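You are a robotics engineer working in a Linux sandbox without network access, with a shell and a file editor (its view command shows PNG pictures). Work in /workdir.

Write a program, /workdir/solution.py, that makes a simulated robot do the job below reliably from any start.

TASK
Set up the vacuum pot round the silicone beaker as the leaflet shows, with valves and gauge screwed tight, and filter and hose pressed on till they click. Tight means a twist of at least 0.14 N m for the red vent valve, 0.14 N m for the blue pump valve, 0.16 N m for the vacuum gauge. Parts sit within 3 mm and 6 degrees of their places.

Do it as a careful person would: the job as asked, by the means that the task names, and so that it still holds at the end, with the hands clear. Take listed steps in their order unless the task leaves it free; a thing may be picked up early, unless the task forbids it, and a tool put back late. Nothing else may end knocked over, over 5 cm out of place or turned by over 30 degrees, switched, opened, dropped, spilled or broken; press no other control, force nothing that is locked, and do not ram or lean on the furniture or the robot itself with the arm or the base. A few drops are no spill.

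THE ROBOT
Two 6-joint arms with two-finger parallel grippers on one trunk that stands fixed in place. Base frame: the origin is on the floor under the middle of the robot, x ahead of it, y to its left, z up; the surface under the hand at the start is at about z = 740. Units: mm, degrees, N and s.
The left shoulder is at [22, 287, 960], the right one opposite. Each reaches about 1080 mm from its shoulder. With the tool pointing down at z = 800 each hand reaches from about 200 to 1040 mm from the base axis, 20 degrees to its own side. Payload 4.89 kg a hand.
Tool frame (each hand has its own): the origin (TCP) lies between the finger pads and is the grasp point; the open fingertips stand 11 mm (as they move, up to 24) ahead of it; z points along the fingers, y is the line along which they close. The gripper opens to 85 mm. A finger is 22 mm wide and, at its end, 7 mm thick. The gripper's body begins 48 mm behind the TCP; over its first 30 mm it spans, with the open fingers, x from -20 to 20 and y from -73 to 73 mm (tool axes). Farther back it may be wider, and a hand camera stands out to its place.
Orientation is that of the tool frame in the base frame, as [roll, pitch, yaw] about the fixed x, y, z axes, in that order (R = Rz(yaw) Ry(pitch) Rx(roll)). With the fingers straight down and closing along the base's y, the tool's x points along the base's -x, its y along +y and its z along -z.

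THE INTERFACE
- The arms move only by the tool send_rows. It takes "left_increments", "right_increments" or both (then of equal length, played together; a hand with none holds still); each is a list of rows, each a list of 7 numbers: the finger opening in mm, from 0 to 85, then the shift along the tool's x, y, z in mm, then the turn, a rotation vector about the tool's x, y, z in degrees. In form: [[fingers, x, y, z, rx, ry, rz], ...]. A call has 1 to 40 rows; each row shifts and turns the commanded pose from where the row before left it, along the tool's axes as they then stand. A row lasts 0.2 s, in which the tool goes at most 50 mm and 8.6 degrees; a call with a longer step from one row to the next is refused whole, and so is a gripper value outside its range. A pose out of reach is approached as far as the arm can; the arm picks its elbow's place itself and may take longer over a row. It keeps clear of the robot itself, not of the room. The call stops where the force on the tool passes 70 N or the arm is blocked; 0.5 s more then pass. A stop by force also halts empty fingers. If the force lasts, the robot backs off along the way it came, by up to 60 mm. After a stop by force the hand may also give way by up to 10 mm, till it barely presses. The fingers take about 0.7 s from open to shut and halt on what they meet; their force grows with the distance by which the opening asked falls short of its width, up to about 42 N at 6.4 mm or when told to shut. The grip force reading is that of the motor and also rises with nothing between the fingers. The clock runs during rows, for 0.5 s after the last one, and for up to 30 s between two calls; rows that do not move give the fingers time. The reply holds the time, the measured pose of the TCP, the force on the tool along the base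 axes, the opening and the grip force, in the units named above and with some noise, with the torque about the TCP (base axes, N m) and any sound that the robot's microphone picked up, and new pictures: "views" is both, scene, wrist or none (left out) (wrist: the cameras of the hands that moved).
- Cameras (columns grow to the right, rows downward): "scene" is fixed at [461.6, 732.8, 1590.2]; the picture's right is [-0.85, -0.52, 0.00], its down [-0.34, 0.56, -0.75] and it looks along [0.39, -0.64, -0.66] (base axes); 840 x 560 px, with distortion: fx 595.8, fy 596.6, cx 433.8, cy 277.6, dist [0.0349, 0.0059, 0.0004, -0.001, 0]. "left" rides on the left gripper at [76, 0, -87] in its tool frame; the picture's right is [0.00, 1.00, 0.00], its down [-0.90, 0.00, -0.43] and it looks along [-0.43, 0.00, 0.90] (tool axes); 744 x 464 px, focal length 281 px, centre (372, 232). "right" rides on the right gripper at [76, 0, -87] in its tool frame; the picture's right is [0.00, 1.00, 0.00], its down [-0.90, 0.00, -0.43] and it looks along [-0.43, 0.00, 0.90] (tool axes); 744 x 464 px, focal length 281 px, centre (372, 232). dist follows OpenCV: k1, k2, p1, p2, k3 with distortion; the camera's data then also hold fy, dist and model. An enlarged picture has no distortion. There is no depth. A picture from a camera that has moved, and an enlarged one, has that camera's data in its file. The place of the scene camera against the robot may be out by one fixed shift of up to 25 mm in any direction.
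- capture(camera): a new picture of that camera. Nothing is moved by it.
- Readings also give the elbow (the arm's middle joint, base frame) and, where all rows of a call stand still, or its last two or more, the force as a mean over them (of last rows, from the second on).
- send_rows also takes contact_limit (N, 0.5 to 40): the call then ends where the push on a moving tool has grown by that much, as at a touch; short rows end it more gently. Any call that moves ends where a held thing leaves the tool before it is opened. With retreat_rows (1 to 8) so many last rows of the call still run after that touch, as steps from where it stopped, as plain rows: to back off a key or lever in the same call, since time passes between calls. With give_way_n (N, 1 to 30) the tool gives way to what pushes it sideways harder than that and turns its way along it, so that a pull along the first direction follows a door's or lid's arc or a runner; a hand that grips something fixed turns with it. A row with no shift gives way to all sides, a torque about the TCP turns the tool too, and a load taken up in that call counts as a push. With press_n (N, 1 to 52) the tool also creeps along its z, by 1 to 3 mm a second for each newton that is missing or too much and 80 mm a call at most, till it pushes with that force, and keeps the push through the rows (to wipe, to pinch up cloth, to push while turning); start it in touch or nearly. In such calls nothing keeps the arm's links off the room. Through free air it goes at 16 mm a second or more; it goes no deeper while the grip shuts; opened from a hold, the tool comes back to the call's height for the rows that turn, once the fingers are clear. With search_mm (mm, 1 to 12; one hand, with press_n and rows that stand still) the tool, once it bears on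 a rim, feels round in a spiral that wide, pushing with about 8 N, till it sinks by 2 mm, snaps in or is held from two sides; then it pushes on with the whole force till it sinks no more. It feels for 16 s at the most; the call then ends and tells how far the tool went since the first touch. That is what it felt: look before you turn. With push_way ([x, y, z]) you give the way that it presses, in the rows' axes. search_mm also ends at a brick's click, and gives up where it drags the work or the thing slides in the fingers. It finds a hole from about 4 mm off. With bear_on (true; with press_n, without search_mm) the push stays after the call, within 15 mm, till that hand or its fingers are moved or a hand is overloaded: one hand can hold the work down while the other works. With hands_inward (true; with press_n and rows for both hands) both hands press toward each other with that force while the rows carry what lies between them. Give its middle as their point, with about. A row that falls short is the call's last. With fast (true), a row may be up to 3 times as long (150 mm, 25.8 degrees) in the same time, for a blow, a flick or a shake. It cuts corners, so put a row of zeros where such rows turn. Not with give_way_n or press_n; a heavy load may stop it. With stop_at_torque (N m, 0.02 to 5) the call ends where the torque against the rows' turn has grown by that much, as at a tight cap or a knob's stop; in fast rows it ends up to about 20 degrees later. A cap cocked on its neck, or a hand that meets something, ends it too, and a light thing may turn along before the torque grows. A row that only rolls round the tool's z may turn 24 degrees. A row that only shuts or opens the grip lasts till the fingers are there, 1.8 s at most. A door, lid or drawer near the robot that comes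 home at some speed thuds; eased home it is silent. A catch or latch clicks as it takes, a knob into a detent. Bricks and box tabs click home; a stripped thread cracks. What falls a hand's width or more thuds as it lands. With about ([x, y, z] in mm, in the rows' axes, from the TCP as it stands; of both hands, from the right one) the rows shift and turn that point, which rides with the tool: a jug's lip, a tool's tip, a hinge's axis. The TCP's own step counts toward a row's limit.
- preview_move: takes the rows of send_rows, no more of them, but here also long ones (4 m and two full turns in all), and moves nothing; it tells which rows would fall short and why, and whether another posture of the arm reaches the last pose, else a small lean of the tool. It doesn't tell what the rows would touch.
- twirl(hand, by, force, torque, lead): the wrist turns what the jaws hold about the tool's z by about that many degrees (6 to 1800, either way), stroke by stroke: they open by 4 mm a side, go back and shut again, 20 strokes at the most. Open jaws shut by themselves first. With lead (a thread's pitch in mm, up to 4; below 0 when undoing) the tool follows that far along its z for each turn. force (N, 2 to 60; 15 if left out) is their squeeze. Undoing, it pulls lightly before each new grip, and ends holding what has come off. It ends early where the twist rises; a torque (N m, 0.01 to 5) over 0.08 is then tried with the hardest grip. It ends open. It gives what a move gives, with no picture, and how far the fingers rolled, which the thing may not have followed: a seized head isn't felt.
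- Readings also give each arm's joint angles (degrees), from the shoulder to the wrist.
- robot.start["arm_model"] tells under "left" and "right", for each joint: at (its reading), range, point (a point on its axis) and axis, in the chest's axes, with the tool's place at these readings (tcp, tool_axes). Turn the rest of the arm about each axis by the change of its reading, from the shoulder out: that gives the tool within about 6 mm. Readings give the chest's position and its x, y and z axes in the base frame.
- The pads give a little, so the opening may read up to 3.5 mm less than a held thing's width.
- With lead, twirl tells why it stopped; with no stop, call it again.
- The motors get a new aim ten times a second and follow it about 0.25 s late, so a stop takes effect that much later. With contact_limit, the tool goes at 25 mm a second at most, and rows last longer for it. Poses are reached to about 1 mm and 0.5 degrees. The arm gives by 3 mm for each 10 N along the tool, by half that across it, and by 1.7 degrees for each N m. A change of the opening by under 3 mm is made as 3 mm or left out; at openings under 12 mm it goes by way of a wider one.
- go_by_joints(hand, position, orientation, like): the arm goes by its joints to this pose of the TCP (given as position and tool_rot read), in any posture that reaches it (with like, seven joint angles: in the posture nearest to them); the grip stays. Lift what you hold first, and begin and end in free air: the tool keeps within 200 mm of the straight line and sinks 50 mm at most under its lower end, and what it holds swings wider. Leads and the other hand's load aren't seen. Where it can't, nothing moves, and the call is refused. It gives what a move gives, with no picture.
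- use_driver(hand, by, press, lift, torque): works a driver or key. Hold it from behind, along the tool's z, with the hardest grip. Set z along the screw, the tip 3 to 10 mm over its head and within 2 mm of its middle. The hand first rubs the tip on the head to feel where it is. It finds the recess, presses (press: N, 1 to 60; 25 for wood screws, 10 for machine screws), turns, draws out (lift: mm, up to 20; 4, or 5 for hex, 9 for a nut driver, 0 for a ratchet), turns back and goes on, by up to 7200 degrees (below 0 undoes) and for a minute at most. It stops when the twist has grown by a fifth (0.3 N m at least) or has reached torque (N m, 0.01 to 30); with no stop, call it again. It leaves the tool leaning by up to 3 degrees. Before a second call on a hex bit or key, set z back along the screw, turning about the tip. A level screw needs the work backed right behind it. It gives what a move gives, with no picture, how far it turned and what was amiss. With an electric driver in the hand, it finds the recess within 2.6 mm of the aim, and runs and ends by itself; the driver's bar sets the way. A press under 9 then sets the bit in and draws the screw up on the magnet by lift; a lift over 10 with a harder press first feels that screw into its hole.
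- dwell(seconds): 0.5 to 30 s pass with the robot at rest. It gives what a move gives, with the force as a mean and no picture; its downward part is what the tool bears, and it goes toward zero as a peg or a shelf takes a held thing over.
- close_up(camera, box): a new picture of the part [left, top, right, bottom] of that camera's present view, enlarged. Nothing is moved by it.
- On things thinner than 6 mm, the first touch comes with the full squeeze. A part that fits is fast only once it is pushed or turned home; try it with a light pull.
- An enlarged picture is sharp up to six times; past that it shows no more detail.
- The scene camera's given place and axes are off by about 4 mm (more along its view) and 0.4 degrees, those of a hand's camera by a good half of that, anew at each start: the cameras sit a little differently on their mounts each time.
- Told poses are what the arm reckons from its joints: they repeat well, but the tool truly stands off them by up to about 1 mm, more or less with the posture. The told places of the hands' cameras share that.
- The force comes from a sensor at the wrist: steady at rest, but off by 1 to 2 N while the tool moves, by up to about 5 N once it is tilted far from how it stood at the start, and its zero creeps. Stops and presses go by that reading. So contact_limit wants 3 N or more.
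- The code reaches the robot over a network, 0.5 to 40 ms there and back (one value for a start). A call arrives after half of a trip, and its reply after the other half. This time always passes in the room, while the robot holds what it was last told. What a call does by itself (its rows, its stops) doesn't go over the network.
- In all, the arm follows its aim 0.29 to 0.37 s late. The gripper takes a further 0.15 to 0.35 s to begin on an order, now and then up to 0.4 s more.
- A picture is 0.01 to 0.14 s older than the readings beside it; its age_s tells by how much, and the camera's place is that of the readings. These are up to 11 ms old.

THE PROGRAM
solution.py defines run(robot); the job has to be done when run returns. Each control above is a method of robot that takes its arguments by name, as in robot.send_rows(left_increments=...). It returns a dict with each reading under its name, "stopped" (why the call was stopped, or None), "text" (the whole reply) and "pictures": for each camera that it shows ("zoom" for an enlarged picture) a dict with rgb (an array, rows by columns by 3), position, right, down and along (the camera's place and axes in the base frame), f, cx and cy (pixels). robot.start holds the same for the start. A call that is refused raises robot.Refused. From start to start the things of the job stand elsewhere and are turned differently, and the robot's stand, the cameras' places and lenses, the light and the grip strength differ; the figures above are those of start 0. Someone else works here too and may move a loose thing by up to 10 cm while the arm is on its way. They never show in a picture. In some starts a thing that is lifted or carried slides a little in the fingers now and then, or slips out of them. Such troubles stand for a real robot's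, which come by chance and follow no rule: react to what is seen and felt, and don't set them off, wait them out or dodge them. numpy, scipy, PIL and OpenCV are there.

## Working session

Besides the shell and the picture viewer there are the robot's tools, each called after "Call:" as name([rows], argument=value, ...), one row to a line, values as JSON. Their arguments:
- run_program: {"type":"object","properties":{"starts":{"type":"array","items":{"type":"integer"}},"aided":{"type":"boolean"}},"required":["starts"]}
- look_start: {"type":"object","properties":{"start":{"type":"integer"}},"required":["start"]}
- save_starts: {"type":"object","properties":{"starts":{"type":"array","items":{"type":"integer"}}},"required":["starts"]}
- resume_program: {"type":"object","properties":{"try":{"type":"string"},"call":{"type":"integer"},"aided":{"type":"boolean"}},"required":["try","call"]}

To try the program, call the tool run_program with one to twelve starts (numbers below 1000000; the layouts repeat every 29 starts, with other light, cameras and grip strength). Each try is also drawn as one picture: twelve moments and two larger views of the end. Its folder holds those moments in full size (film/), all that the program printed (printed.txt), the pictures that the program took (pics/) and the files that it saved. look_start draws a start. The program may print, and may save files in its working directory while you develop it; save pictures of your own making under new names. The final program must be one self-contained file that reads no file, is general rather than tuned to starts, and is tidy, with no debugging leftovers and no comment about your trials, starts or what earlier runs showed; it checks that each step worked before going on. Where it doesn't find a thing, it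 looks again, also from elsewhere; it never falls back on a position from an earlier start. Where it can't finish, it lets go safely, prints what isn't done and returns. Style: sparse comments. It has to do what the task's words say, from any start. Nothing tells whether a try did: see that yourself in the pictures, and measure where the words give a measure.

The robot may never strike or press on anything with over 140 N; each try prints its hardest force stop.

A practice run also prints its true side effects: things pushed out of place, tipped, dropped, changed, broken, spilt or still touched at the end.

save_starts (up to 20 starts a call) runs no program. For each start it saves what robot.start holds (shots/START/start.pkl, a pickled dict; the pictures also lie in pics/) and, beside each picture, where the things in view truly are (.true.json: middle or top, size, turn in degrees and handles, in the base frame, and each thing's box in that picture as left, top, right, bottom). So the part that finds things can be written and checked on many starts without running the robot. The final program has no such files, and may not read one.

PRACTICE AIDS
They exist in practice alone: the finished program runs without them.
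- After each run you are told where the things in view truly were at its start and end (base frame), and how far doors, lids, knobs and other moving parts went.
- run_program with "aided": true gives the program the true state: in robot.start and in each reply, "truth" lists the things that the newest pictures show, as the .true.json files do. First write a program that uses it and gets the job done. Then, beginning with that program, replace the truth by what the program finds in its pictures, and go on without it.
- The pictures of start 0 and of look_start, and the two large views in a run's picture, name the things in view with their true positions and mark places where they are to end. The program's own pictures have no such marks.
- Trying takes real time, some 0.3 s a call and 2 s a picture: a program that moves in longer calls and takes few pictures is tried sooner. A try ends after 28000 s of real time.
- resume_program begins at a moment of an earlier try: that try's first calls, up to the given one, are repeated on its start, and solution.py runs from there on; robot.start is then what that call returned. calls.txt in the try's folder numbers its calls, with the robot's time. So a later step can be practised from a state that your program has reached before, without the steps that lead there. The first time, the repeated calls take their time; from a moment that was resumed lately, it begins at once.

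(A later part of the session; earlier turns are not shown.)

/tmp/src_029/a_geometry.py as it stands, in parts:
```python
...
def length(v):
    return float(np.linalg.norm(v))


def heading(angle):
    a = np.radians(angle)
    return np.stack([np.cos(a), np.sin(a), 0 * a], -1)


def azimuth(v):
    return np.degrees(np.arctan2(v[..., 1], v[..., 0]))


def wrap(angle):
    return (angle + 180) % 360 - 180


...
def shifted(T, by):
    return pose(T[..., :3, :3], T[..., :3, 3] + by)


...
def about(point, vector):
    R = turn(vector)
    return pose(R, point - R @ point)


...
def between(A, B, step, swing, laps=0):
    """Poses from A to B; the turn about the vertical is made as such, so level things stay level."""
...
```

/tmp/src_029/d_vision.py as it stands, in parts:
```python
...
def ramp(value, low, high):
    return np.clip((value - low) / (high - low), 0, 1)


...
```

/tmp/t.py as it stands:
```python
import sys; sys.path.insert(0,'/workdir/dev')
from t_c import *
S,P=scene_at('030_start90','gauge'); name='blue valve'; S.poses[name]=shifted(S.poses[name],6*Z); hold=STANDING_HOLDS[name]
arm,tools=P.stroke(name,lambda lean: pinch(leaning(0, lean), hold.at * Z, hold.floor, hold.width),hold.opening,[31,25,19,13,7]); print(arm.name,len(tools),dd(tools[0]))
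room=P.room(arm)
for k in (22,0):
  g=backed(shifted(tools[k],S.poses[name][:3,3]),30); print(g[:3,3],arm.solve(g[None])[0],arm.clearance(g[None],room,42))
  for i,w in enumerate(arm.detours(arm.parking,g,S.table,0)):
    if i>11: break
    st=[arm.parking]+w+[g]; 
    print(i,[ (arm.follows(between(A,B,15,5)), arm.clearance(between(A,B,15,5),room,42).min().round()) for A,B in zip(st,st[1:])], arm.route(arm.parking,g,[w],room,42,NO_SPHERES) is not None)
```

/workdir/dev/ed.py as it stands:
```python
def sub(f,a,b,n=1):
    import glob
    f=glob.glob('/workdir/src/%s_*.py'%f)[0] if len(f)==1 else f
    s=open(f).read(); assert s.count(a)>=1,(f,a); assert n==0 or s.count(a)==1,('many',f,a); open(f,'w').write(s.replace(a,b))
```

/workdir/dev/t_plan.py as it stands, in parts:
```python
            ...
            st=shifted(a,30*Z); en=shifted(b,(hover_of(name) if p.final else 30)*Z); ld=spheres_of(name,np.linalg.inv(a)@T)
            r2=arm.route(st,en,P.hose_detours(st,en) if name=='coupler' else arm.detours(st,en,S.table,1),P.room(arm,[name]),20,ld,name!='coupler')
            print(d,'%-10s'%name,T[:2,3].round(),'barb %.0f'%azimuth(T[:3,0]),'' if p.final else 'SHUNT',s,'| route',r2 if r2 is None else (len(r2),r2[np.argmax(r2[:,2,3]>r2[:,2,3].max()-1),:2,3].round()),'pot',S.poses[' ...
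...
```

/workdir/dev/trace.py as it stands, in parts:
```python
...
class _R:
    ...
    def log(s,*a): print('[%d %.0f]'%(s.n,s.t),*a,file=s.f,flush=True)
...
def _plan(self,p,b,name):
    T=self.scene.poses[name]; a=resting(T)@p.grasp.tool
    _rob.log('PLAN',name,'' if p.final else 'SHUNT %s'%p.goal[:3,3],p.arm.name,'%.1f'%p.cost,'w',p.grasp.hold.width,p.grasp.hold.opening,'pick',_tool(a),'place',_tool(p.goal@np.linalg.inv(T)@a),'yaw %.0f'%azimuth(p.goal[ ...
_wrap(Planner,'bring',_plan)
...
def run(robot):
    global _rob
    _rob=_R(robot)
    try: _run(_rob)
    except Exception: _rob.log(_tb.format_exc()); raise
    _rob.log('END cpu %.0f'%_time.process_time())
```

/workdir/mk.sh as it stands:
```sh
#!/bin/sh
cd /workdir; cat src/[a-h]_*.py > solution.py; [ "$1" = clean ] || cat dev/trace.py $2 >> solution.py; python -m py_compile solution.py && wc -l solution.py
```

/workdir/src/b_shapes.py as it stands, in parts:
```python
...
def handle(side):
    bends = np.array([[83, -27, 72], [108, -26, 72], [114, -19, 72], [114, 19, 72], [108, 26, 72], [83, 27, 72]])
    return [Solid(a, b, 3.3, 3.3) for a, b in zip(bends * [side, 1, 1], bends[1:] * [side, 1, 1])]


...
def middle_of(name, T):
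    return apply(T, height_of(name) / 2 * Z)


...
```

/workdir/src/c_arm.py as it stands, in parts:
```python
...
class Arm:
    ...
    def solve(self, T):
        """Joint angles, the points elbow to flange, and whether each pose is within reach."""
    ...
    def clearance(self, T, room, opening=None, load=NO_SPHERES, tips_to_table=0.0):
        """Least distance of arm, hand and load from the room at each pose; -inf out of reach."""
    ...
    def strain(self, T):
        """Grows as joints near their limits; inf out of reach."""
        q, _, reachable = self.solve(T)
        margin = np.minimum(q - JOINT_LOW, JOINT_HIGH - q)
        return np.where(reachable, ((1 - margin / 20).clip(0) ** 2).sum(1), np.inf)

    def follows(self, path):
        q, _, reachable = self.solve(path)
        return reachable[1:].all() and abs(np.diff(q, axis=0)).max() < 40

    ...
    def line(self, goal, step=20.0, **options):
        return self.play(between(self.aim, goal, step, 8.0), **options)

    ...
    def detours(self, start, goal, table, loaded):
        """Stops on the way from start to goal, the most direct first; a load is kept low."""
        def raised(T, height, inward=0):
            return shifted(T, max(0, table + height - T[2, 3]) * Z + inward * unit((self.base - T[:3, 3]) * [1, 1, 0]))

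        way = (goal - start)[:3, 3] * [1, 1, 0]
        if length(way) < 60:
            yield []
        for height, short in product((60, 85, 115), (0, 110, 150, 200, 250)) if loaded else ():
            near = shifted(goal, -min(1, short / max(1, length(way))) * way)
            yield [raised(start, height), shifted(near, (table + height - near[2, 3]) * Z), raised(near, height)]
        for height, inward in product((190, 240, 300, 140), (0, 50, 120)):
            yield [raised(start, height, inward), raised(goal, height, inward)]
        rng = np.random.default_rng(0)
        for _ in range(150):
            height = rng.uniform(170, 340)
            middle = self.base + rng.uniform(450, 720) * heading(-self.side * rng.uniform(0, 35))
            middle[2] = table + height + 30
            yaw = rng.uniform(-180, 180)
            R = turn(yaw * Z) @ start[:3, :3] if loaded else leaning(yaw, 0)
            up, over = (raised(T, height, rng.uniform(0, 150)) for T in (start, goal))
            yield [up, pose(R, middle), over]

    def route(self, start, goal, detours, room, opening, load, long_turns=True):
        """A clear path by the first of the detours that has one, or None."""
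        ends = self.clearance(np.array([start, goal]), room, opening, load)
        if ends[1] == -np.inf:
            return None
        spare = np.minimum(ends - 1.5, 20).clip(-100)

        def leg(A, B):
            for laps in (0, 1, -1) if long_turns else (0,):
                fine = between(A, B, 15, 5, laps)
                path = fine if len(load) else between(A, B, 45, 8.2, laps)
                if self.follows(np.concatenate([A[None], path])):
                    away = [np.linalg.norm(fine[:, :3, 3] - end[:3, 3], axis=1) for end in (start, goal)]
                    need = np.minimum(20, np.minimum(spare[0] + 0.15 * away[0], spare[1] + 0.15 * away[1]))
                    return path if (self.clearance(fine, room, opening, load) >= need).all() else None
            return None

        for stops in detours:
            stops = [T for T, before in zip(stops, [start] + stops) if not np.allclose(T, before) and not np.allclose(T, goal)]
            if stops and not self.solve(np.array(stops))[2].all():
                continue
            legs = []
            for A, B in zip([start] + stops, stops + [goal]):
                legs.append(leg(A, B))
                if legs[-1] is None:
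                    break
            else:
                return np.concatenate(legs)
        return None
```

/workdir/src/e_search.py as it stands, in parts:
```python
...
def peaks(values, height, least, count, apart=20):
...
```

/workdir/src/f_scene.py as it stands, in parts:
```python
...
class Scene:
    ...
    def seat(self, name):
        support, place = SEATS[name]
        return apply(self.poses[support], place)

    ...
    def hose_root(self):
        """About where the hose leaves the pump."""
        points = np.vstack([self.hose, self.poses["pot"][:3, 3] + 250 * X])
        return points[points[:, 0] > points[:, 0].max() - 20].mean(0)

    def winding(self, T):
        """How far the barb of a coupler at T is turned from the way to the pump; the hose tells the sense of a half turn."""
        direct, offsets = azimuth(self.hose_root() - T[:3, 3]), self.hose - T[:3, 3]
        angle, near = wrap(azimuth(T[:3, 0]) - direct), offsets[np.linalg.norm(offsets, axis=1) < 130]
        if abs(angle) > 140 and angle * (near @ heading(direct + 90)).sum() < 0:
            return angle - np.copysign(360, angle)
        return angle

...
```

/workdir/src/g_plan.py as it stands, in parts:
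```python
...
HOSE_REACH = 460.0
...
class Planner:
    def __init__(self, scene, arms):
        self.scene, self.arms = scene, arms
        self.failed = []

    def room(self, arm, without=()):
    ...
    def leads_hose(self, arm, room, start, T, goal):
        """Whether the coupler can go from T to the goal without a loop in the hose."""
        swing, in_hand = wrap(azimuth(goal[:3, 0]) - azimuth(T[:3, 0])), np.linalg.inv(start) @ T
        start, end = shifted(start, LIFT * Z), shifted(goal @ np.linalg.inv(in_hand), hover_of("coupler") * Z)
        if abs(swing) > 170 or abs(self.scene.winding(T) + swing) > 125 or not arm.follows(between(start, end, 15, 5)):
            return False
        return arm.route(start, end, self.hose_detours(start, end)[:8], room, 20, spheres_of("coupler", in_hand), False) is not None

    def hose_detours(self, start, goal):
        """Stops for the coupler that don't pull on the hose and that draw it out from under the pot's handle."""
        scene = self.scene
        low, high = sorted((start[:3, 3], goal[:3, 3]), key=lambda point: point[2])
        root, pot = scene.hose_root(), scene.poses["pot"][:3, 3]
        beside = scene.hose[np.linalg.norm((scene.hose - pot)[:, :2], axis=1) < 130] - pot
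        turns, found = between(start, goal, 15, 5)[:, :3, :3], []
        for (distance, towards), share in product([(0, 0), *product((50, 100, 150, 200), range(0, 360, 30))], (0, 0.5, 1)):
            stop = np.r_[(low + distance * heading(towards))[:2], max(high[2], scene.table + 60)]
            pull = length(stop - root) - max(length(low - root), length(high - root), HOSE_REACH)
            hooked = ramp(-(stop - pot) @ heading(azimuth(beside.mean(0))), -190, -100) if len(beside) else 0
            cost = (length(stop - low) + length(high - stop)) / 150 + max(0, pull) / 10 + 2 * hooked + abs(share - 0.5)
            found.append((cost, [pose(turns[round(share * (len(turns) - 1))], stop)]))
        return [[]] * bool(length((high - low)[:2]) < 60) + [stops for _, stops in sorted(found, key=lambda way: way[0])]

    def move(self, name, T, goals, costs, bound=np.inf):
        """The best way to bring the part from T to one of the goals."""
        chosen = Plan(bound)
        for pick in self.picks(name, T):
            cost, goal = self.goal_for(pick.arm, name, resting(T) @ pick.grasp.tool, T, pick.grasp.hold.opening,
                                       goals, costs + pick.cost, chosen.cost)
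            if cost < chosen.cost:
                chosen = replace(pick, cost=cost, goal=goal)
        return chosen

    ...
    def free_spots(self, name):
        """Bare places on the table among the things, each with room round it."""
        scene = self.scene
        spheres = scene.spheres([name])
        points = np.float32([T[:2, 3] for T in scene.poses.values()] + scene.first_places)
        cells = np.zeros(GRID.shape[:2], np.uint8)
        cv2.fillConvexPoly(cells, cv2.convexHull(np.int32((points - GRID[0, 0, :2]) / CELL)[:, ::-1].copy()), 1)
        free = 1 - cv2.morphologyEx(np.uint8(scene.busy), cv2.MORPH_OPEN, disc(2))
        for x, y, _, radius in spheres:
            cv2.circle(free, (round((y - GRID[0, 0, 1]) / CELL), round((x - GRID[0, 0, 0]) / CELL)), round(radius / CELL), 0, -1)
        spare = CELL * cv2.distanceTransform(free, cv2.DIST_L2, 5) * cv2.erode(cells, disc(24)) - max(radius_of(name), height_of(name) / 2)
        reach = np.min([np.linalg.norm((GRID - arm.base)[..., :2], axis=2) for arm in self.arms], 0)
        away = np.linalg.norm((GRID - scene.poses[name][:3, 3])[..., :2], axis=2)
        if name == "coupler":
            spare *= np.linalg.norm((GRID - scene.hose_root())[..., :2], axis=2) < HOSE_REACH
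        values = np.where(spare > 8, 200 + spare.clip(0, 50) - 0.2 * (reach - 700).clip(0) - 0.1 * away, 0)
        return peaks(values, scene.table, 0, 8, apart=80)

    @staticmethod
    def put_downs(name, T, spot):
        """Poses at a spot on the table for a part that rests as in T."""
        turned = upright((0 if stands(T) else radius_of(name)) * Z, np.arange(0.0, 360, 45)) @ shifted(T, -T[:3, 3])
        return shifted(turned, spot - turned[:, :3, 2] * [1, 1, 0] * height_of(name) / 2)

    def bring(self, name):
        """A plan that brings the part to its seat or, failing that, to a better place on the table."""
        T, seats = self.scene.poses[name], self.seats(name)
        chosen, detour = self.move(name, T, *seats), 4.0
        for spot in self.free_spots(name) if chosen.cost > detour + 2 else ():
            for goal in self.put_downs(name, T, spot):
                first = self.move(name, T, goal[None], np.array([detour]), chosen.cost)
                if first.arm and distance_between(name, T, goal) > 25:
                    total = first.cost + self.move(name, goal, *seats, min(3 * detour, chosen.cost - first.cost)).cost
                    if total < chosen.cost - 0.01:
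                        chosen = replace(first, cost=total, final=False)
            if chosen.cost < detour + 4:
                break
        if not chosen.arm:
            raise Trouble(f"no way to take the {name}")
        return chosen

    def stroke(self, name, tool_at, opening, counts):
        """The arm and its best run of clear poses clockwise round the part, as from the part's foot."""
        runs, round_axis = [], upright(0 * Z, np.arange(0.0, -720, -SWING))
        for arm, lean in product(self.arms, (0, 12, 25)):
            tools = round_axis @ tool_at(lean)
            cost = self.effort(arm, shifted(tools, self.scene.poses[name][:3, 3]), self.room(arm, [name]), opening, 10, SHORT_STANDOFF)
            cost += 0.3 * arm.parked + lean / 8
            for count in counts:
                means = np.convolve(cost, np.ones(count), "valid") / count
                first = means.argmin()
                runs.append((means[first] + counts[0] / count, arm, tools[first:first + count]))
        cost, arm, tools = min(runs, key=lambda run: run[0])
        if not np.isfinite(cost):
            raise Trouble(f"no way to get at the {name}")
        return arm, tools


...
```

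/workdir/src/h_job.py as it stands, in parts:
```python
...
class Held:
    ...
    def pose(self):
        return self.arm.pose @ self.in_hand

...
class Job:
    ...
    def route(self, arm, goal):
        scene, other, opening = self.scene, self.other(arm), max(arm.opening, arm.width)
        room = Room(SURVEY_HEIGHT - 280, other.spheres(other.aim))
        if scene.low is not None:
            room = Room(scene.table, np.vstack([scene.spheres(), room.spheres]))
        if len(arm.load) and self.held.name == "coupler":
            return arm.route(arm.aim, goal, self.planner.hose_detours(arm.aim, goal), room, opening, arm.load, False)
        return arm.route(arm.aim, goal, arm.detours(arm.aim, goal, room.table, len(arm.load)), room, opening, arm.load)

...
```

```bash
cd /workdir && sed -i 's/abs(np.diff(q, axis=0)).max() < 40/abs(np.diff(q, axis=0)).max(initial=0) < 40/' src/c_arm.py && python /tmp/t.py
```

```text
left 31 lean 0 tw 72 hi
[ 793.32   22.84 1077.54] [[ 19.19  55.16  17.51  72.66  90.   -84.81]] [16.56]
0 [(np.True_, np.float64(298.0)), (np.False_, np.float64(-inf)), (np.True_, np.float64(17.0))] False
1 [(np.True_, np.float64(298.0)), (np.False_, np.float64(-inf)), (np.True_, np.float64(-6.0))] False
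2 [(np.True_, np.float64(298.0)), (np.False_, np.float64(-inf)), (np.True_, np.float64(-6.0))] False
3 [(np.True_, np.float64(298.0)), (np.False_, np.float64(-inf)), (np.False_, np.float64(-inf))] False
4 [(np.True_, np.float64(298.0)), (np.False_, np.float64(-inf)), (np.True_, np.float64(8.0))] False
5 [(np.True_, np.float64(298.0)), (np.False_, np.float64(-inf)), (np.True_, np.float64(2.0))] False
6 [(np.True_, np.float64(298.0)), (np.False_, np.float64(-inf)), (np.False_, np.float64(-inf))] False
7 [(np.True_, np.float64(298.0)), (np.False_, np.float64(-inf)), (np.True_, np.float64(14.0))] False
8 [(np.True_, np.float64(298.0)), (np.False_, np.float64(-inf)), (np.True_, np.float64(8.0))] False
9 [(np.True_, np.float64(298.0)), (np.False_, np.float64(-inf)), (np.True_, np.float64(17.0))] False
10 [(np.True_, np.float64(298.0)), (np.False_, np.float64(-inf)), (np.True_, np.float64(-6.0))] False
11 [(np.True_, np.float64(298.0)), (np.False_, np.float64(-inf)), (np.True_, np.float64(-6.0))] False
[ 793.32   22.84 1077.54] [[19.19 55.16 17.51 72.66 90.   91.19]] [16.55]
0 [(np.True_, np.float64(298.0)), (np.True_, np.float64(8.0)), (np.True_, np.float64(17.0))] False
1 [(np.True_, np.float64(298.0)), (np.True_, np.float64(11.0)), (np.True_, np.float64(-5.0))] False
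2 [(np.True_, np.float64(298.0)), (np.True_, np.float64(57.0)), (np.True_, np.float64(-5.0))] False
3 [(np.True_, np.float64(298.0)), (np.False_, np.float64(-inf)), (np.False_, np.float64(-inf))] False
4 [(np.True_, np.float64(298.0)), (np.True_, np.float64(38.0)), (np.True_, np.float64(8.0))] False
5 [(np.True_, np.float64(298.0)), (np.True_, np.float64(83.0)), (np.True_, np.float64(2.0))] False
6 [(np.True_, np.float64(298.0)), (np.False_, np.float64(-inf)), (np.False_, np.float64(-inf))] False
7 [(np.True_, np.float64(298.0)), (np.False_, np.float64(-inf)), (np.True_, np.float64(14.0))] False
8 [(np.True_, np.float64(298.0)), (np.True_, np.float64(123.0)), (np.True_, np.float64(8.0))] False
9 [(np.True_, np.float64(298.0)), (np.True_, np.float64(8.0)), (np.True_, np.float64(17.0))] False
10 [(np.True_, np.float64(298.0)), (np.True_, np.float64(11.0)), (np.True_, np.float64(-5.0))] False
11 [(np.True_, np.float64(298.0)), (np.True_, np.float64(57.0)), (np.True_, np.float64(-5.0))] False
```

```bash
cd /workdir && python - <<'E'
import sys; sys.path.insert(0,'dev')
from ed import sub
sub('c','''        for height, inward in product((190, 240, 300, 140), (0, 50, 120)):
            yield [raised(start, height, inward), raised(goal, height, inward)]
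        rng = np.random.default_rng(0)
        for _ in range(150):
            height = rng.uniform(170, 340)''','''        for height, inward in product((190, 215, 240, 300, 140), (0, 50, 120)):
            yield [raised(start, height, inward), raised(goal, height, inward)]
        rng = np.random.default_rng(0)
        for _ in range(200):
            height = rng.uniform(170, 300)''')
sub('c','''            up, over = (raised(T, height, rng.uniform(0, 150)) for T in (start, goal))
''','''            up, over = (shifted(raised(T, height, rng.uniform(0, 120)), rng.uniform(-70, 70) * Y) for T in (start, goal))
''')
sub('c','''    def route(self, start, goal, detours, room, opening, load, long_turns=True):
        """A clear path by the first of the detours that has one, or None."""
        ends = self.clearance(np.array([start, goal]), room, opening, load)
        if ends[1] == -np.inf:
            return None
        spare = np.minimum(ends - 1.5, 20).clip(-100)

        def leg(A, B):''','''    def route(self, start, goal, detours, room, opening, load, long_turns=True):
        """A clear path by the first of the detours that has one, or None."""
        ends = self.clearance(np.array([start, goal]), room, opening, load)
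        if ends[1] == -np.inf:
            return None
        spare = (ends - 1.5).clip(-100)

        def leg(A, B, margin):''')
sub('c','need = np.minimum(20, np.minimum','need = np.minimum(margin, np.minimum')
sub('c','        for stops in detours:\n','        for margin, stops in product((20, 8), detours):\n')
sub('c','legs.append(leg(A, B))','legs.append(leg(A, B, margin))')
s=open('src/g_plan.py').read()
i=s.index('    def hose_detours'); j=s.index('    def move(self')
s=s[:i]+'''    def hose_detours(self, arm, start, goal):
        """Stops for the coupler that don't pull on the hose and that draw it out from under the pot's handle."""
        scene, rising = self.scene, goal[2, 3] >= start[2, 3]
        turns = between(*((start, goal) if rising else (goal, start)), 15, 5)[:, :3, :3]
        low, high = sorted((start[:3, 3], goal[:3, 3]), key=lambda point: point[2])
        root, pot = scene.hose_root(), scene.poses["pot"][:3, 3]
        bottom, top = scene.table + 60, max(high[2], scene.table + 60)
        places = np.vstack([low] + [low + distance * heading(np.arange(0, 360, 30)) for distance in (60, 120, 180, 240)])
        places[:, 2] = top
        ways = np.linalg.norm(places[:, None] - [low, high, root], axis=2)
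        costs = (ways[:, 0] + ways[:, 1]) / 150 + (ways[:, 2] - max(length(low - root), length(high - root), HOSE_REACH)).clip(0) / 10
        beside = scene.hose[np.linalg.norm((scene.hose - pot)[:, :2], axis=1) < 130] - pot
        if len(beside):
            costs += 2 * ramp((pot - places) @ heading(azimuth(beside.mean(0))), -190, -100)
        found = []
        for first, last, height in [*product((0, 0.5), (0.5, 1), [bottom]), (0, 0, top), (0.5, 0.5, top), (1, 1, top)]:
            shares = np.int32(np.linspace(first, last, 5) * (len(turns) - 1))
            climbs = pose(turns[shares], places[:, None] - np.linspace(top - height, 0, 5)[:, None] * Z)
            strains = arm.strain(climbs.reshape(-1, 4, 4)).reshape(-1, 5).mean(1)
            found += zip(costs + strains + 0.3 * (height == top), climbs[:, [0, -1] if rising else [-1, 0]])
        direct = [[]] if length((high - low)[:2]) < 60 else []
        return direct + [list(stops) for cost, stops in sorted(found, key=lambda way: way[0]) if np.isfinite(cost)]

'''+s[j:]
open('src/g_plan.py','w').write(s)
sub('g','''        if abs(swing) > 170 or abs(self.scene.winding(T) + swing) > 125 or not arm.follows(between(start, end, 15, 5)):
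            return False
        return arm.route(start, end, self.hose_detours(start, end)[:8], room''','''        rolls = arm.solve(between(start, end, 15, 5))[0][:, 5]
        if abs(swing) > 170 or abs(self.scene.winding(T) + swing) > 125 or abs(np.diff(rolls)).max(initial=0) > 90:
            return False
        return arm.route(start, end, self.hose_detours(arm, start, end)[:12], room''')
sub('h','self.planner.hose_detours(arm.aim, goal)','self.planner.hose_detours(arm, arm.aim, goal)')
sub('g','''        chosen, detour = self.move(name, T, *seats), 4.0
''','''        chosen, detour = self.move(name, T, *seats), 6.0 if name == "coupler" else 4.0
''')
sub('g','''                    total = first.cost + self.move(name, goal, *seats''','''                    # The hose turns the coupler part of the way back.
                    back = 0.35 * (name == "coupler") * wrap(azimuth(T[:3, 0]) - azimuth(goal[:3, 0]))
                    left = about(middle_of(name, goal), back * Z) @ goal
                    total = first.cost + abs(back) / 40 + self.move(name, left, *seats''')
sub('g','''        values = np.where(spare > 8, 200 + spare.clip(0, 50) - 0.2 * (reach - 700).clip(0) - 0.1 * away, 0)
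''','''        values = 400 + spare.clip(0, 50) - 0.2 * (reach - 700).clip(0) - (0.3 if name == "coupler" else 0.1) * away
''')
sub('g','return peaks(values, scene.table, 0, 8, apart=80)','return peaks(values * (spare > 8), scene.table, 0, 8, apart=80)')
# strokes: remember tries
sub('g','''            cost += 0.3 * arm.parked + lean / 8
''','''            cost += 0.3 * arm.parked + lean / 8 + self.tried.count((name, arm, lean))
''')
sub('g','''runs.append((means[first] + counts[0] / count, arm, tools[first:first + count]))
        cost, arm, tools = min(runs, key=lambda run: run[0])
''','''runs.append((means[first] + counts[0] / count, arm, lean, tools[first:first + count]))
        cost, arm, lean, tools = min(runs, key=lambda run: run[0])
        self.tried.append((name, arm, lean))
''')
sub('g','        self.failed = []\n','        self.failed, self.tried = [], []\n')
sub('h','''    @staticmethod
    def push_on(arm):
        """Pushes the held part down its nipple, which leads it sideways."""
        for limit in (7, 18):
            arm.line(pose(arm.aim[:3, :3], np.r_[arm.pose[:2, 3], arm.aim[2, 3]]))
            if not arm.clicked:
                arm.line(shifted(arm.aim, -16 * Z), 1.0, contact_limit=limit)
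''','''    def push_on(self, arm):
        """Pushes the held part down its nipple, which leads it sideways."""
        home = arm.pose[2, 3] - (self.held.pose[2, 3] - self.scene.seat(self.held.name)[2])
        for limit, depth in ((10, 2), (25, 11)):
            arm.line(pose(arm.aim[:3, :3], np.r_[arm.pose[:2, 3], arm.aim[2, 3]]))
            if not arm.clicked:
                arm.line(shifted(arm.aim, (home - depth - arm.aim[2, 3]) * Z), 1.0, contact_limit=limit)
''')
sub('dev/t_plan.py','P.hose_detours(st,en)','P.hose_detours(arm,st,en)')
sub('dev/trace.py',"    _rob.log('PLAN',","    _pk.dump(self.scene.__dict__,open('scene%d.pkl'%_rob.n,'wb'))\n    _rob.log('PLAN',")
E
python /tmp/t.py | grep -c True; python dev/t_c.py 030_start92 | head -6;  python dev/t_plan.py coupler 58 59 60 61 62 63 64 65 66 67 68 69
```

```text
24
[829.76  65.19 885.53] -82.68446823314835 -172.68131586748103 [ 653.81  -29.31 1039.26] [1131.36  -21.74  884.2 ] -156.60298012420648
left 0.4 cl 0.0 lean 45 tw 97 hi 32 
left 0.4 cl 0.0 lean 45 tw 97 lo 32 
right 0.4 cl 0.0 lean 45 tw -83 hi 32 -1:0.7:00 14:2.1:00 29:2.9:00 44:3.8:00 -166:11.6:10 -106:7.5:11 -91:6.5:11 -76:5.7:11 -61:4.8:11 -46:4.0:11 -31:3.1:11 -16:2.3:01
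right 0.4 cl 0.0 lean 45 tw -83 lo 32 -1:0.7:00 14:2.1:10 29:2.9:10 44:3.8:00 -106:7.5:11 -91:6.6:11 -46:4.0:00 -31:3.1:00 -16:2.3:00
left 0.7 cl 0.0 lean 30 tw 97 hi 32 
58 coupler    [ 776. -211.] barb 166  right 1.4 w19 pick lean 45 tw -104 lo place lean 45 tw -93 hi yaw -2 | route (50, array([ 823., -201.])) pot [788.  30.] t 1
59 coupler    [857. -49.] barb 80  right 3.5 w19 pick lean 15 tw -100 hi place lean 15 tw -140 hi yaw 40 | route (27, array([676., -52.])) pot [652.  28.] t 2
60 coupler    [ 823. -277.] barb 45  right 1.4 w19 pick lean 45 tw 135 hi place lean 45 tw -92 lo yaw -1 | route (31, array([ 808., -143.])) pot [791.  33.] t 1
61 coupler    [ 904. -198.] barb -64 SHUNT right 10.7 w19 pick lean 45 tw -154 lo place lean 45 tw -154 lo yaw -64 | route (16, array([ 806., -203.])) pot [736.   7.] t 28
61 coupler    [ 690. -206.] barb -64  right 3.7 w19 pick lean 30 tw 26 lo place lean 60 tw -76 hi yaw 16 | route (37, array([ 759., -167.])) pot [736.   7.] t 2
62 coupler    [ 681. -108.] barb 167  right 2.2 w19 pick lean 45 tw -103 lo place lean 45 tw -83 hi yaw 9 | route (49, array([ 780., -189.])) pot [743.  59.] t 1
63 coupler    [829.  64.] barb -171  right 2.6 w19 pick lean 45 tw -81 hi place lean 45 tw -119 lo yaw -31 | route (60, array([ 832., -137.])) pot [654.  30.] t 2
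64 coupler    [930. -25.] barb 168  right 2.4 w19 pick lean 45 tw -102 lo place lean 46 tw -89 hi yaw -2 | route (59, array([746., -45.])) pot [662. 105.] t 2
65 coupler    [ 849. -270.] barb 36  right 2.4 w19 pick lean 45 tw 126 hi place lean 45 tw -80 lo yaw 6 | route (35, array([746., -97.])) pot [651.  27.] t 2
66 coupler    [ 783. -167.] barb 27  right 5.4 w19 pick lean 15 tw 117 lo place lean 75 tw -118 hi yaw -28 | route (36, array([ 880., -214.])) pot [813.  22.] t 2
67 coupler    [ 741. -238.] barb -119  right 4.1 w19 pick lean 30 tw -29 lo place lean 60 tw -174 hi yaw -91 | route (28, array([758., -68.])) pot [776.  29.] t 1
68 coupler    [ 883. -208.] barb 129 SHUNT right 14.7 w19 pick lean 45 tw -141 hi place lean 45 tw -141 hi yaw 129 | route (15, array([ 841., -184.])) pot [688. 171.] t 29
68 coupler    [ 688. -149.] barb 129  left 8.1 w19 pick lean 30 tw 39 lo place lean 60 tw -171 hi yaw 101 | route (33, array([703., -17.])) pot [688. 171.] t 6
69 coupler    [ 872. -249.] barb -51 SHUNT right 8.3 w19 pick lean 45 tw -141 hi place lean 45 tw -96 hi yaw -6 | route (17, array([ 824., -250.])) pot [671.  39.] t 4
69 coupler    [ 716. -254.] barb -6  right 1.7 w19 pick lean 30 tw 84 lo place lean 60 tw -86 hi yaw 4 | route (33, array([ 718., -175.])) pot [671.  39.] t 1
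```

```bash
cd /workdir && ./mk.sh
```

```text
1870 solution.py
```

Call:
run_program(starts=[92,90,97,96,100,87], aided=true)

```text
start 92: the program crashed; ended at 783 s after 365 calls; force stops 0; side effects: vp filter is still touched; picture: runs/031_start92/film.png
truly, at the start (base frame, mm): vacuum pot middle [655.0, 30.0, 929.0], turned -89.0 degrees; silicone beaker middle [809.0, -69.0, 918.0], turned 138.0 degrees; rubber gasket middle [859.0, 377.0, 887.0], turned 102.0 degrees; acrylic lid middle [624.0, 370.0, 899.0], turned 178.0 degrees; red vent valve middle [740.0, 212.0, 891.0], turned 131.0 degrees; blue pump valve middle [609.0, -211.0, 891.0], turned -152.0 degrees; vacuum gauge middle [941.0, -84.0, 897.0], turned 35.0 degrees; air filter middle [939.0, -186.0, 887.0], turned 69.0 degrees; blue hose coupler middle [827.0, 46.0, 887.0], turned 8.0 degrees; gauge block middle [805.0, -170.0, 885.0], turned -90.0 degrees
truly, at the end (base frame, mm): vacuum pot middle [655.0, 30.0, 929.0], turned -89.0 degrees; silicone beaker middle [655.0, 29.0, 926.0], turned 136.0 degrees; rubber gasket middle [655.0, 29.0, 982.0], turned 104.0 degrees; acrylic lid middle [655.0, 28.0, 1005.0], turned -90.0 degrees; red vent valve middle [655.0, 88.0, 1029.0], turned 123.0 degrees; blue pump valve middle [655.0, -32.0, 1029.0], turned -143.0 degrees; vacuum gauge middle [655.0, 28.0, 1038.0], turned 80.0 degrees; air filter middle [655.0, 88.0, 1069.0], turned -165.0 degrees; blue hose coupler middle [827.0, 46.0, 887.0], turned 8.0 degrees; gauge block middle [805.0, -170.0, 885.0], turned -90.0 degrees; blue vacuum hose middle [959.0, 1.0, 888.0]
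filter: the filter now lies where it is easier to take
Traceback (most recent call last):
  File "solution.py", line 1868, in run
    try: _run(_rob)
         ~~~~^^^^^^
  File "solution.py", line 1787, in run
    job.mount(name)
    ~~~~~~~~~^^^^^^
  File "solution.py", line 1817, in g
    try: r=f(self,*a,**k)
           ~^^^^^^^^^^^^^
  File "solution.py", line 1755, in mount
    self.put_on(name)
    ~~~~~~~~~~~^^^^^^
  File "solution.py", line 1817, in g
    try: r=f(self,*a,**k)
           ~^^^^^^^^^^^^^
  File "solution.py", line 1644, in put_on
    self.push_on(arm)
    ~~~~~~~~~~~~^^^^^
  File "solution.py", line 1855, in _push
    _po(arm); _rob.log('  pushed',arm.clicked,s.held.pose[:3,3]-s.scene.seat(s.held.name),'F',arm.reading('wrist_force'))
    ~~~^^^^^
TypeError: Job.push_on() missing 1 required positional argument: 'arm'

start 90: the program crashed; ended at 922 s after 439 calls; force stops 0; side effects: vp filter is still touched; picture: runs/031_start90/film.png
truly, at the start (base frame, mm): vacuum pot middle [735.0, 8.0, 929.0], turned -166.0 degrees; silicone beaker middle [652.0, -176.0, 918.0], turned -173.0 degrees; rubber gasket middle [935.0, 290.0, 887.0], turned -87.0 degrees; acrylic lid middle [705.0, 304.0, 899.0], turned 1.0 degrees; red vent valve middle [648.0, -256.0, 891.0], turned 167.0 degrees; blue pump valve middle [1023.0, -75.0, 891.0], turned 129.0 degrees; vacuum gauge middle [751.0, -224.0, 897.0], turned 124.0 degrees; air filter middle [891.0, -252.0, 887.0], turned 157.0 degrees; blue hose coupler middle [921.0, -196.0, 887.0], turned 114.0 degrees; gauge block middle [855.0, -170.0, 885.0], turned -90.0 degrees
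truly, at the end (base frame, mm): vacuum pot middle [735.0, 8.0, 929.0], turned -166.0 degrees; silicone beaker middle [736.0, 9.0, 926.0], turned -173.0 degrees; rubber gasket middle [736.0, 7.0, 982.0], turned -86.0 degrees; acrylic lid middle [736.0, 7.0, 1005.0], turned 11.0 degrees; red vent valve middle [677.0, -5.0, 1029.0], turned -174.0 degrees; blue pump valve middle [795.0, 19.0, 1029.0], turned -155.0 degrees; vacuum gauge middle [736.0, 7.0, 1038.0], turned 132.0 degrees; air filter middle [677.0, -5.0, 1069.0], turned -90.0 degrees; blue hose coupler middle [921.0, -196.0, 887.0], turned 114.0 degrees; gauge block middle [855.0, -170.0, 885.0], turned -90.0 degrees; blue vacuum hose middle [1006.0, -98.0, 886.0]
blue valve: the blue valve now lies where it is easier to take
gauge: the gauge doesn't go on
Traceback (most recent call last):
  File "solution.py", line 1868, in run
    try: _run(_rob)
         ~~~~^^^^^^
  File "solution.py", line 1787, in run
    job.mount(name)
    ~~~~~~~~~^^^^^^
  File "solution.py", line 1817, in g
    try: r=f(self,*a,**k)
           ~^^^^^^^^^^^^^
  File "solution.py", line 1755, in mount
    self.put_on(name)
    ~~~~~~~~~~~^^^^^^
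  File "solution.py", line 1817, in g
    try: r=f(self,*a,**k)
           ~^^^^^^^^^^^^^
  File "solution.py", line 1644, in put_on
    self.push_on(arm)
    ~~~~~~~~~~~~^^^^^
  File "solution.py", line 1855, in _push
    _po(arm); _rob.log('  pushed',arm.clicked,s.held.pose[:3,3]-s.scene.seat(s.held.name),'F',arm.reading('wrist_force'))
    ~~~^^^^^
TypeError: Job.push_on() missing 1 required positional argument: 'arm'

start 97: the program crashed; ended at 753 s after 368 calls; force stops 0; side effects: vp filter is still touched; picture: runs/031_start97/film.png
truly, at the start (base frame, mm): vacuum pot middle [687.0, 171.0, 929.0], turned 71.0 degrees; silicone beaker middle [999.0, -142.0, 918.0], turned 154.0 degrees; rubber gasket middle [930.0, 324.0, 887.0], turned -86.0 degrees; acrylic lid middle [704.0, 437.0, 899.0], turned 86.0 degrees; red vent valve middle [688.0, -221.0, 891.0], turned -48.0 degrees; blue pump valve middle [861.0, 32.0, 892.0], turned -130.0 degrees; vacuum gauge middle [711.0, -55.0, 897.0], turned 149.0 degrees; air filter middle [634.0, -42.0, 887.0], turned -172.0 degrees; blue hose coupler middle [877.0, -203.0, 887.0], turned -46.0 degrees
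truly, at the end (base frame, mm): vacuum pot middle [687.0, 171.0, 929.0], turned 71.0 degrees; silicone beaker middle [687.0, 171.0, 926.0], turned 168.0 degrees; rubber gasket middle [686.0, 170.0, 982.0], turned -87.0 degrees; acrylic lid middle [686.0, 172.0, 1005.0], turned -109.0 degrees; red vent valve middle [706.0, 228.0, 1029.0], turned -95.0 degrees; blue pump valve middle [666.0, 115.0, 1029.0], turned -160.0 degrees; vacuum gauge middle [686.0, 172.0, 1038.0], turned 155.0 degrees; air filter middle [706.0, 228.0, 1070.0], turned 61.0 degrees; blue hose coupler middle [877.0, -203.0, 888.0], turned -45.0 degrees; blue vacuum hose middle [944.0, -19.0, 895.0]; gauge block middle [855.0, -120.0, 885.0], turned -90.0 degrees; vacuum pot leaflet middle [1139.0, 295.0, 1010.0], turned -90.0 degrees
blue valve: the blue valve now lies where it is easier to take
Traceback (most recent call last):
  File "solution.py", line 1868, in run
    try: _run(_rob)
         ~~~~^^^^^^
  File "solution.py", line 1787, in run
    job.mount(name)
    ~~~~~~~~~^^^^^^
  File "solution.py", line 1817, in g
    try: r=f(self,*a,**k)
           ~^^^^^^^^^^^^^
  File "solution.py", line 1755, in mount
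    self.put_on(name)
    ~~~~~~~~~~~^^^^^^
  File "solution.py", line 1817, in g
    try: r=f(self,*a,**k)
           ~^^^^^^^^^^^^^
  File "solution.py", line 1644, in put_on
    self.push_on(arm)
    ~~~~~~~~~~~~^^^^^
  File "solution.py", line 1855, in _push
    _po(arm); _rob.log('  pushed',arm.clicked,s.held.pose[:3,3]-s.scene.seat(s.held.name),'F',arm.reading('wrist_force'))
    ~~~^^^^^
TypeError: Job.push_on() missing 1 required positional argument: 'arm'

start 96: the program crashed; ended at 932 s after 389 calls; force stops 0; side effects: vp filter is still touched; picture: runs/031_start96/film.png
truly, at the start (base frame, mm): vacuum pot middle [775.0, 30.0, 929.0], turned -90.0 degrees; silicone beaker middle [641.0, -236.0, 918.0], turned 56.0 degrees; rubber gasket middle [935.0, 277.0, 887.0], turned -87.0 degrees; acrylic lid middle [688.0, 327.0, 899.0], turned 116.0 degrees; red vent valve middle [786.0, -186.0, 891.0], turned -151.0 degrees; blue pump valve middle [654.0, -43.0, 891.0], turned -99.0 degrees; vacuum gauge middle [716.0, -134.0, 897.0], turned -67.0 degrees; air filter middle [775.0, -117.0, 887.0], turned 101.0 degrees; blue hose coupler middle [753.0, -252.0, 887.0], turned 61.0 degrees; gauge block middle [855.0, -170.0, 885.0], turned -90.0 degrees; long mould wall middle [806.0, -430.0, 777.0], turned 0.0 degrees
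truly, at the end (base frame, mm): vacuum pot middle [775.0, 30.0, 929.0], turned -90.0 degrees; silicone beaker middle [774.0, 30.0, 926.0], turned 56.0 degrees; rubber gasket middle [777.0, 30.0, 982.0], turned -87.0 degrees; acrylic lid middle [778.0, 30.0, 1005.0], turned -90.0 degrees; red vent valve middle [779.0, 90.0, 1029.0], turned -169.0 degrees; blue pump valve middle [778.0, -30.0, 1029.0], turned -134.0 degrees; vacuum gauge middle [778.0, 30.0, 1038.0], turned -57.0 degrees; air filter middle [780.0, 91.0, 1070.0], turned 177.0 degrees; blue hose coupler middle [753.0, -252.0, 887.0], turned 61.0 degrees; gauge block middle [855.0, -170.0, 885.0], turned -90.0 degrees; blue vacuum hose middle [948.0, -177.0, 885.0]; vacuum pot leaflet middle [1149.0, 233.0, 1010.0], turned -89.0 degrees
blue valve: the blue valve now lies where it is easier to take
filter: the filter now lies where it is easier to take
Traceback (most recent call last):
  File "solution.py", line 1868, in run
    try: _run(_rob)
         ~~~~^^^^^^
  File "solution.py", line 1787, in run
    job.mount(name)
    ~~~~~~~~~^^^^^^
  File "solution.py", line 1817, in g
    try: r=f(self,*a,**k)
           ~^^^^^^^^^^^^^
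  File "solution.py", line 1755, in mount
    self.put_on(name)
    ~~~~~~~~~~~^^^^^^
  File "solution.py", line 1817, in g
    try: r=f(self,*a,**k)
           ~^^^^^^^^^^^^^
  File "solution.py", line 1644, in put_on
    self.push_on(arm)
    ~~~~~~~~~~~~^^^^^
  File "solution.py", line 1855, in _push
    _po(arm); _rob.log('  pushed',arm.clicked,s.held.pose[:3,3]-s.scene.seat(s.held.name),'F',arm.reading('wrist_force'))
    ~~~^^^^^
TypeError: Job.push_on() missing 1 required positional argument: 'arm'

start 100: the program crashed; ended at 746 s after 352 calls; force stops 0; side effects: vp filter is still touched; picture: runs/031_start100/film.png
truly, at the start (base frame, mm): vacuum pot middle [724.0, 61.0, 929.0], turned -89.0 degrees; silicone beaker middle [630.0, -121.0, 918.0], turned -165.0 degrees; rubber gasket middle [876.0, 363.0, 887.0], turned -83.0 degrees; acrylic lid middle [649.0, 302.0, 899.0], turned 87.0 degrees; red vent valve middle [724.0, -183.0, 891.0], turned -43.0 degrees; blue pump valve middle [568.0, 148.0, 891.0], turned 22.0 degrees; vacuum gauge middle [923.0, -190.0, 897.0], turned 137.0 degrees; air filter middle [559.0, -186.0, 887.0], turned -20.0 degrees; blue hose coupler middle [618.0, -199.0, 888.0], turned -21.0 degrees
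truly, at the end (base frame, mm): vacuum pot middle [724.0, 61.0, 929.0], turned -89.0 degrees; silicone beaker middle [724.0, 62.0, 926.0], turned -165.0 degrees; rubber gasket middle [725.0, 62.0, 982.0], turned -84.0 degrees; acrylic lid middle [726.0, 63.0, 1005.0], turned -89.0 degrees; red vent valve middle [725.0, 123.0, 1029.0], turned -98.0 degrees; blue pump valve middle [726.0, 3.0, 1029.0], turned 76.0 degrees; vacuum gauge middle [726.0, 63.0, 1038.0], turned 149.0 degrees; air filter middle [725.0, 123.0, 1069.0], turned -171.0 degrees; blue hose coupler middle [618.0, -199.0, 888.0], turned -21.0 degrees; blue vacuum hose middle [822.0, -37.0, 888.0]; gauge block middle [805.0, -120.0, 885.0], turned -90.0 degrees; vacuum pump middle [1061.0, -59.0, 944.0], turned -81.0 degrees; vacuum pot leaflet middle [1094.0, 304.0, 1010.0], turned -91.0 degrees
Traceback (most recent call last):
  File "solution.py", line 1868, in run
    try: _run(_rob)
         ~~~~^^^^^^
  File "solution.py", line 1787, in run
    job.mount(name)
    ~~~~~~~~~^^^^^^
  File "solution.py", line 1817, in g
    try: r=f(self,*a,**k)
           ~^^^^^^^^^^^^^
  File "solution.py", line 1755, in mount
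    self.put_on(name)
    ~~~~~~~~~~~^^^^^^
  File "solution.py", line 1817, in g
    try: r=f(self,*a,**k)
           ~^^^^^^^^^^^^^
  File "solution.py", line 1644, in put_on
    self.push_on(arm)
    ~~~~~~~~~~~~^^^^^
  File "solution.py", line 1855, in _push
    _po(arm); _rob.log('  pushed',arm.clicked,s.held.pose[:3,3]-s.scene.seat(s.held.name),'F',arm.reading('wrist_force'))
    ~~~^^^^^
TypeError: Job.push_on() missing 1 required positional argument: 'arm'

start 87: the program crashed; ended at 855 s after 419 calls; force stops 0; side effects: vp filter is still touched; picture: runs/031_start87/film.png
truly, at the start (base frame, mm): vacuum pot middle [787.0, 30.0, 929.0], turned -93.0 degrees; silicone beaker middle [634.0, 115.0, 918.0], turned 71.0 degrees; rubber gasket middle [940.0, 270.0, 887.0], turned -90.0 degrees; acrylic lid middle [713.0, 384.0, 899.0], turned -22.0 degrees; red vent valve middle [940.0, -144.0, 891.0], turned 129.0 degrees; blue pump valve middle [616.0, -77.0, 891.0], turned -62.0 degrees; vacuum gauge middle [893.0, -247.0, 897.0], turned 138.0 degrees; air filter middle [719.0, -234.0, 887.0], turned 106.0 degrees; blue hose coupler middle [766.0, -228.0, 886.0], turned 166.0 degrees; gauge block middle [855.0, -170.0, 885.0], turned -90.0 degrees
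truly, at the end (base frame, mm): vacuum pot middle [787.0, 30.0, 929.0], turned -93.0 degrees; silicone beaker middle [788.0, 30.0, 926.0], turned 71.0 degrees; rubber gasket middle [786.0, 31.0, 982.0], turned -91.0 degrees; acrylic lid middle [787.0, 31.0, 1005.0], turned -98.0 degrees; red vent valve middle [795.0, 90.0, 1029.0], turned -150.0 degrees; blue pump valve middle [778.0, -29.0, 1029.0], turned -170.0 degrees; vacuum gauge middle [787.0, 31.0, 1038.0], turned 146.0 degrees; air filter middle [795.0, 90.0, 1060.0], turned 65.0 degrees; blue hose coupler middle [766.0, -228.0, 887.0], turned 166.0 degrees; blue vacuum hose middle [910.0, -70.0, 887.0]; gauge block middle [855.0, -170.0, 885.0], turned -90.0 degrees; vacuum pot leaflet middle [1143.0, 237.0, 1010.0], turned -90.0 degrees; vacuum pump middle [1100.0, -124.0, 944.0], turned -87.0 degrees
red valve: the red valve now lies where it is easier to take
red valve: the red valve has moved
red valve: the red valve has left the fingers
filter: the filter now lies where it is easier to take
Traceback (most recent call last):
  File "solution.py", line 1868, in run
    try: _run(_rob)
         ~~~~^^^^^^
  File "solution.py", line 1787, in run
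    job.mount(name)
    ~~~~~~~~~^^^^^^
  File "solution.py", line 1817, in g
    try: r=f(self,*a,**k)
           ~^^^^^^^^^^^^^
  File "solution.py", line 1755, in mount
    self.put_on(name)
    ~~~~~~~~~~~^^^^^^
  File "solution.py", line 1817, in g
    try: r=f(self,*a,**k)
           ~^^^^^^^^^^^^^
  File "solution.py", line 1644, in put_on
    self.push_on(arm)
    ~~~~~~~~~~~~^^^^^
  File "solution.py", line 1855, in _push
    _po(arm); _rob.log('  pushed',arm.clicked,s.held.pose[:3,3]-s.scene.seat(s.held.name),'F',arm.reading('wrist_force'))
    ~~~^^^^^
TypeError: Job.push_on() missing 1 required positional argument: 'arm'
```

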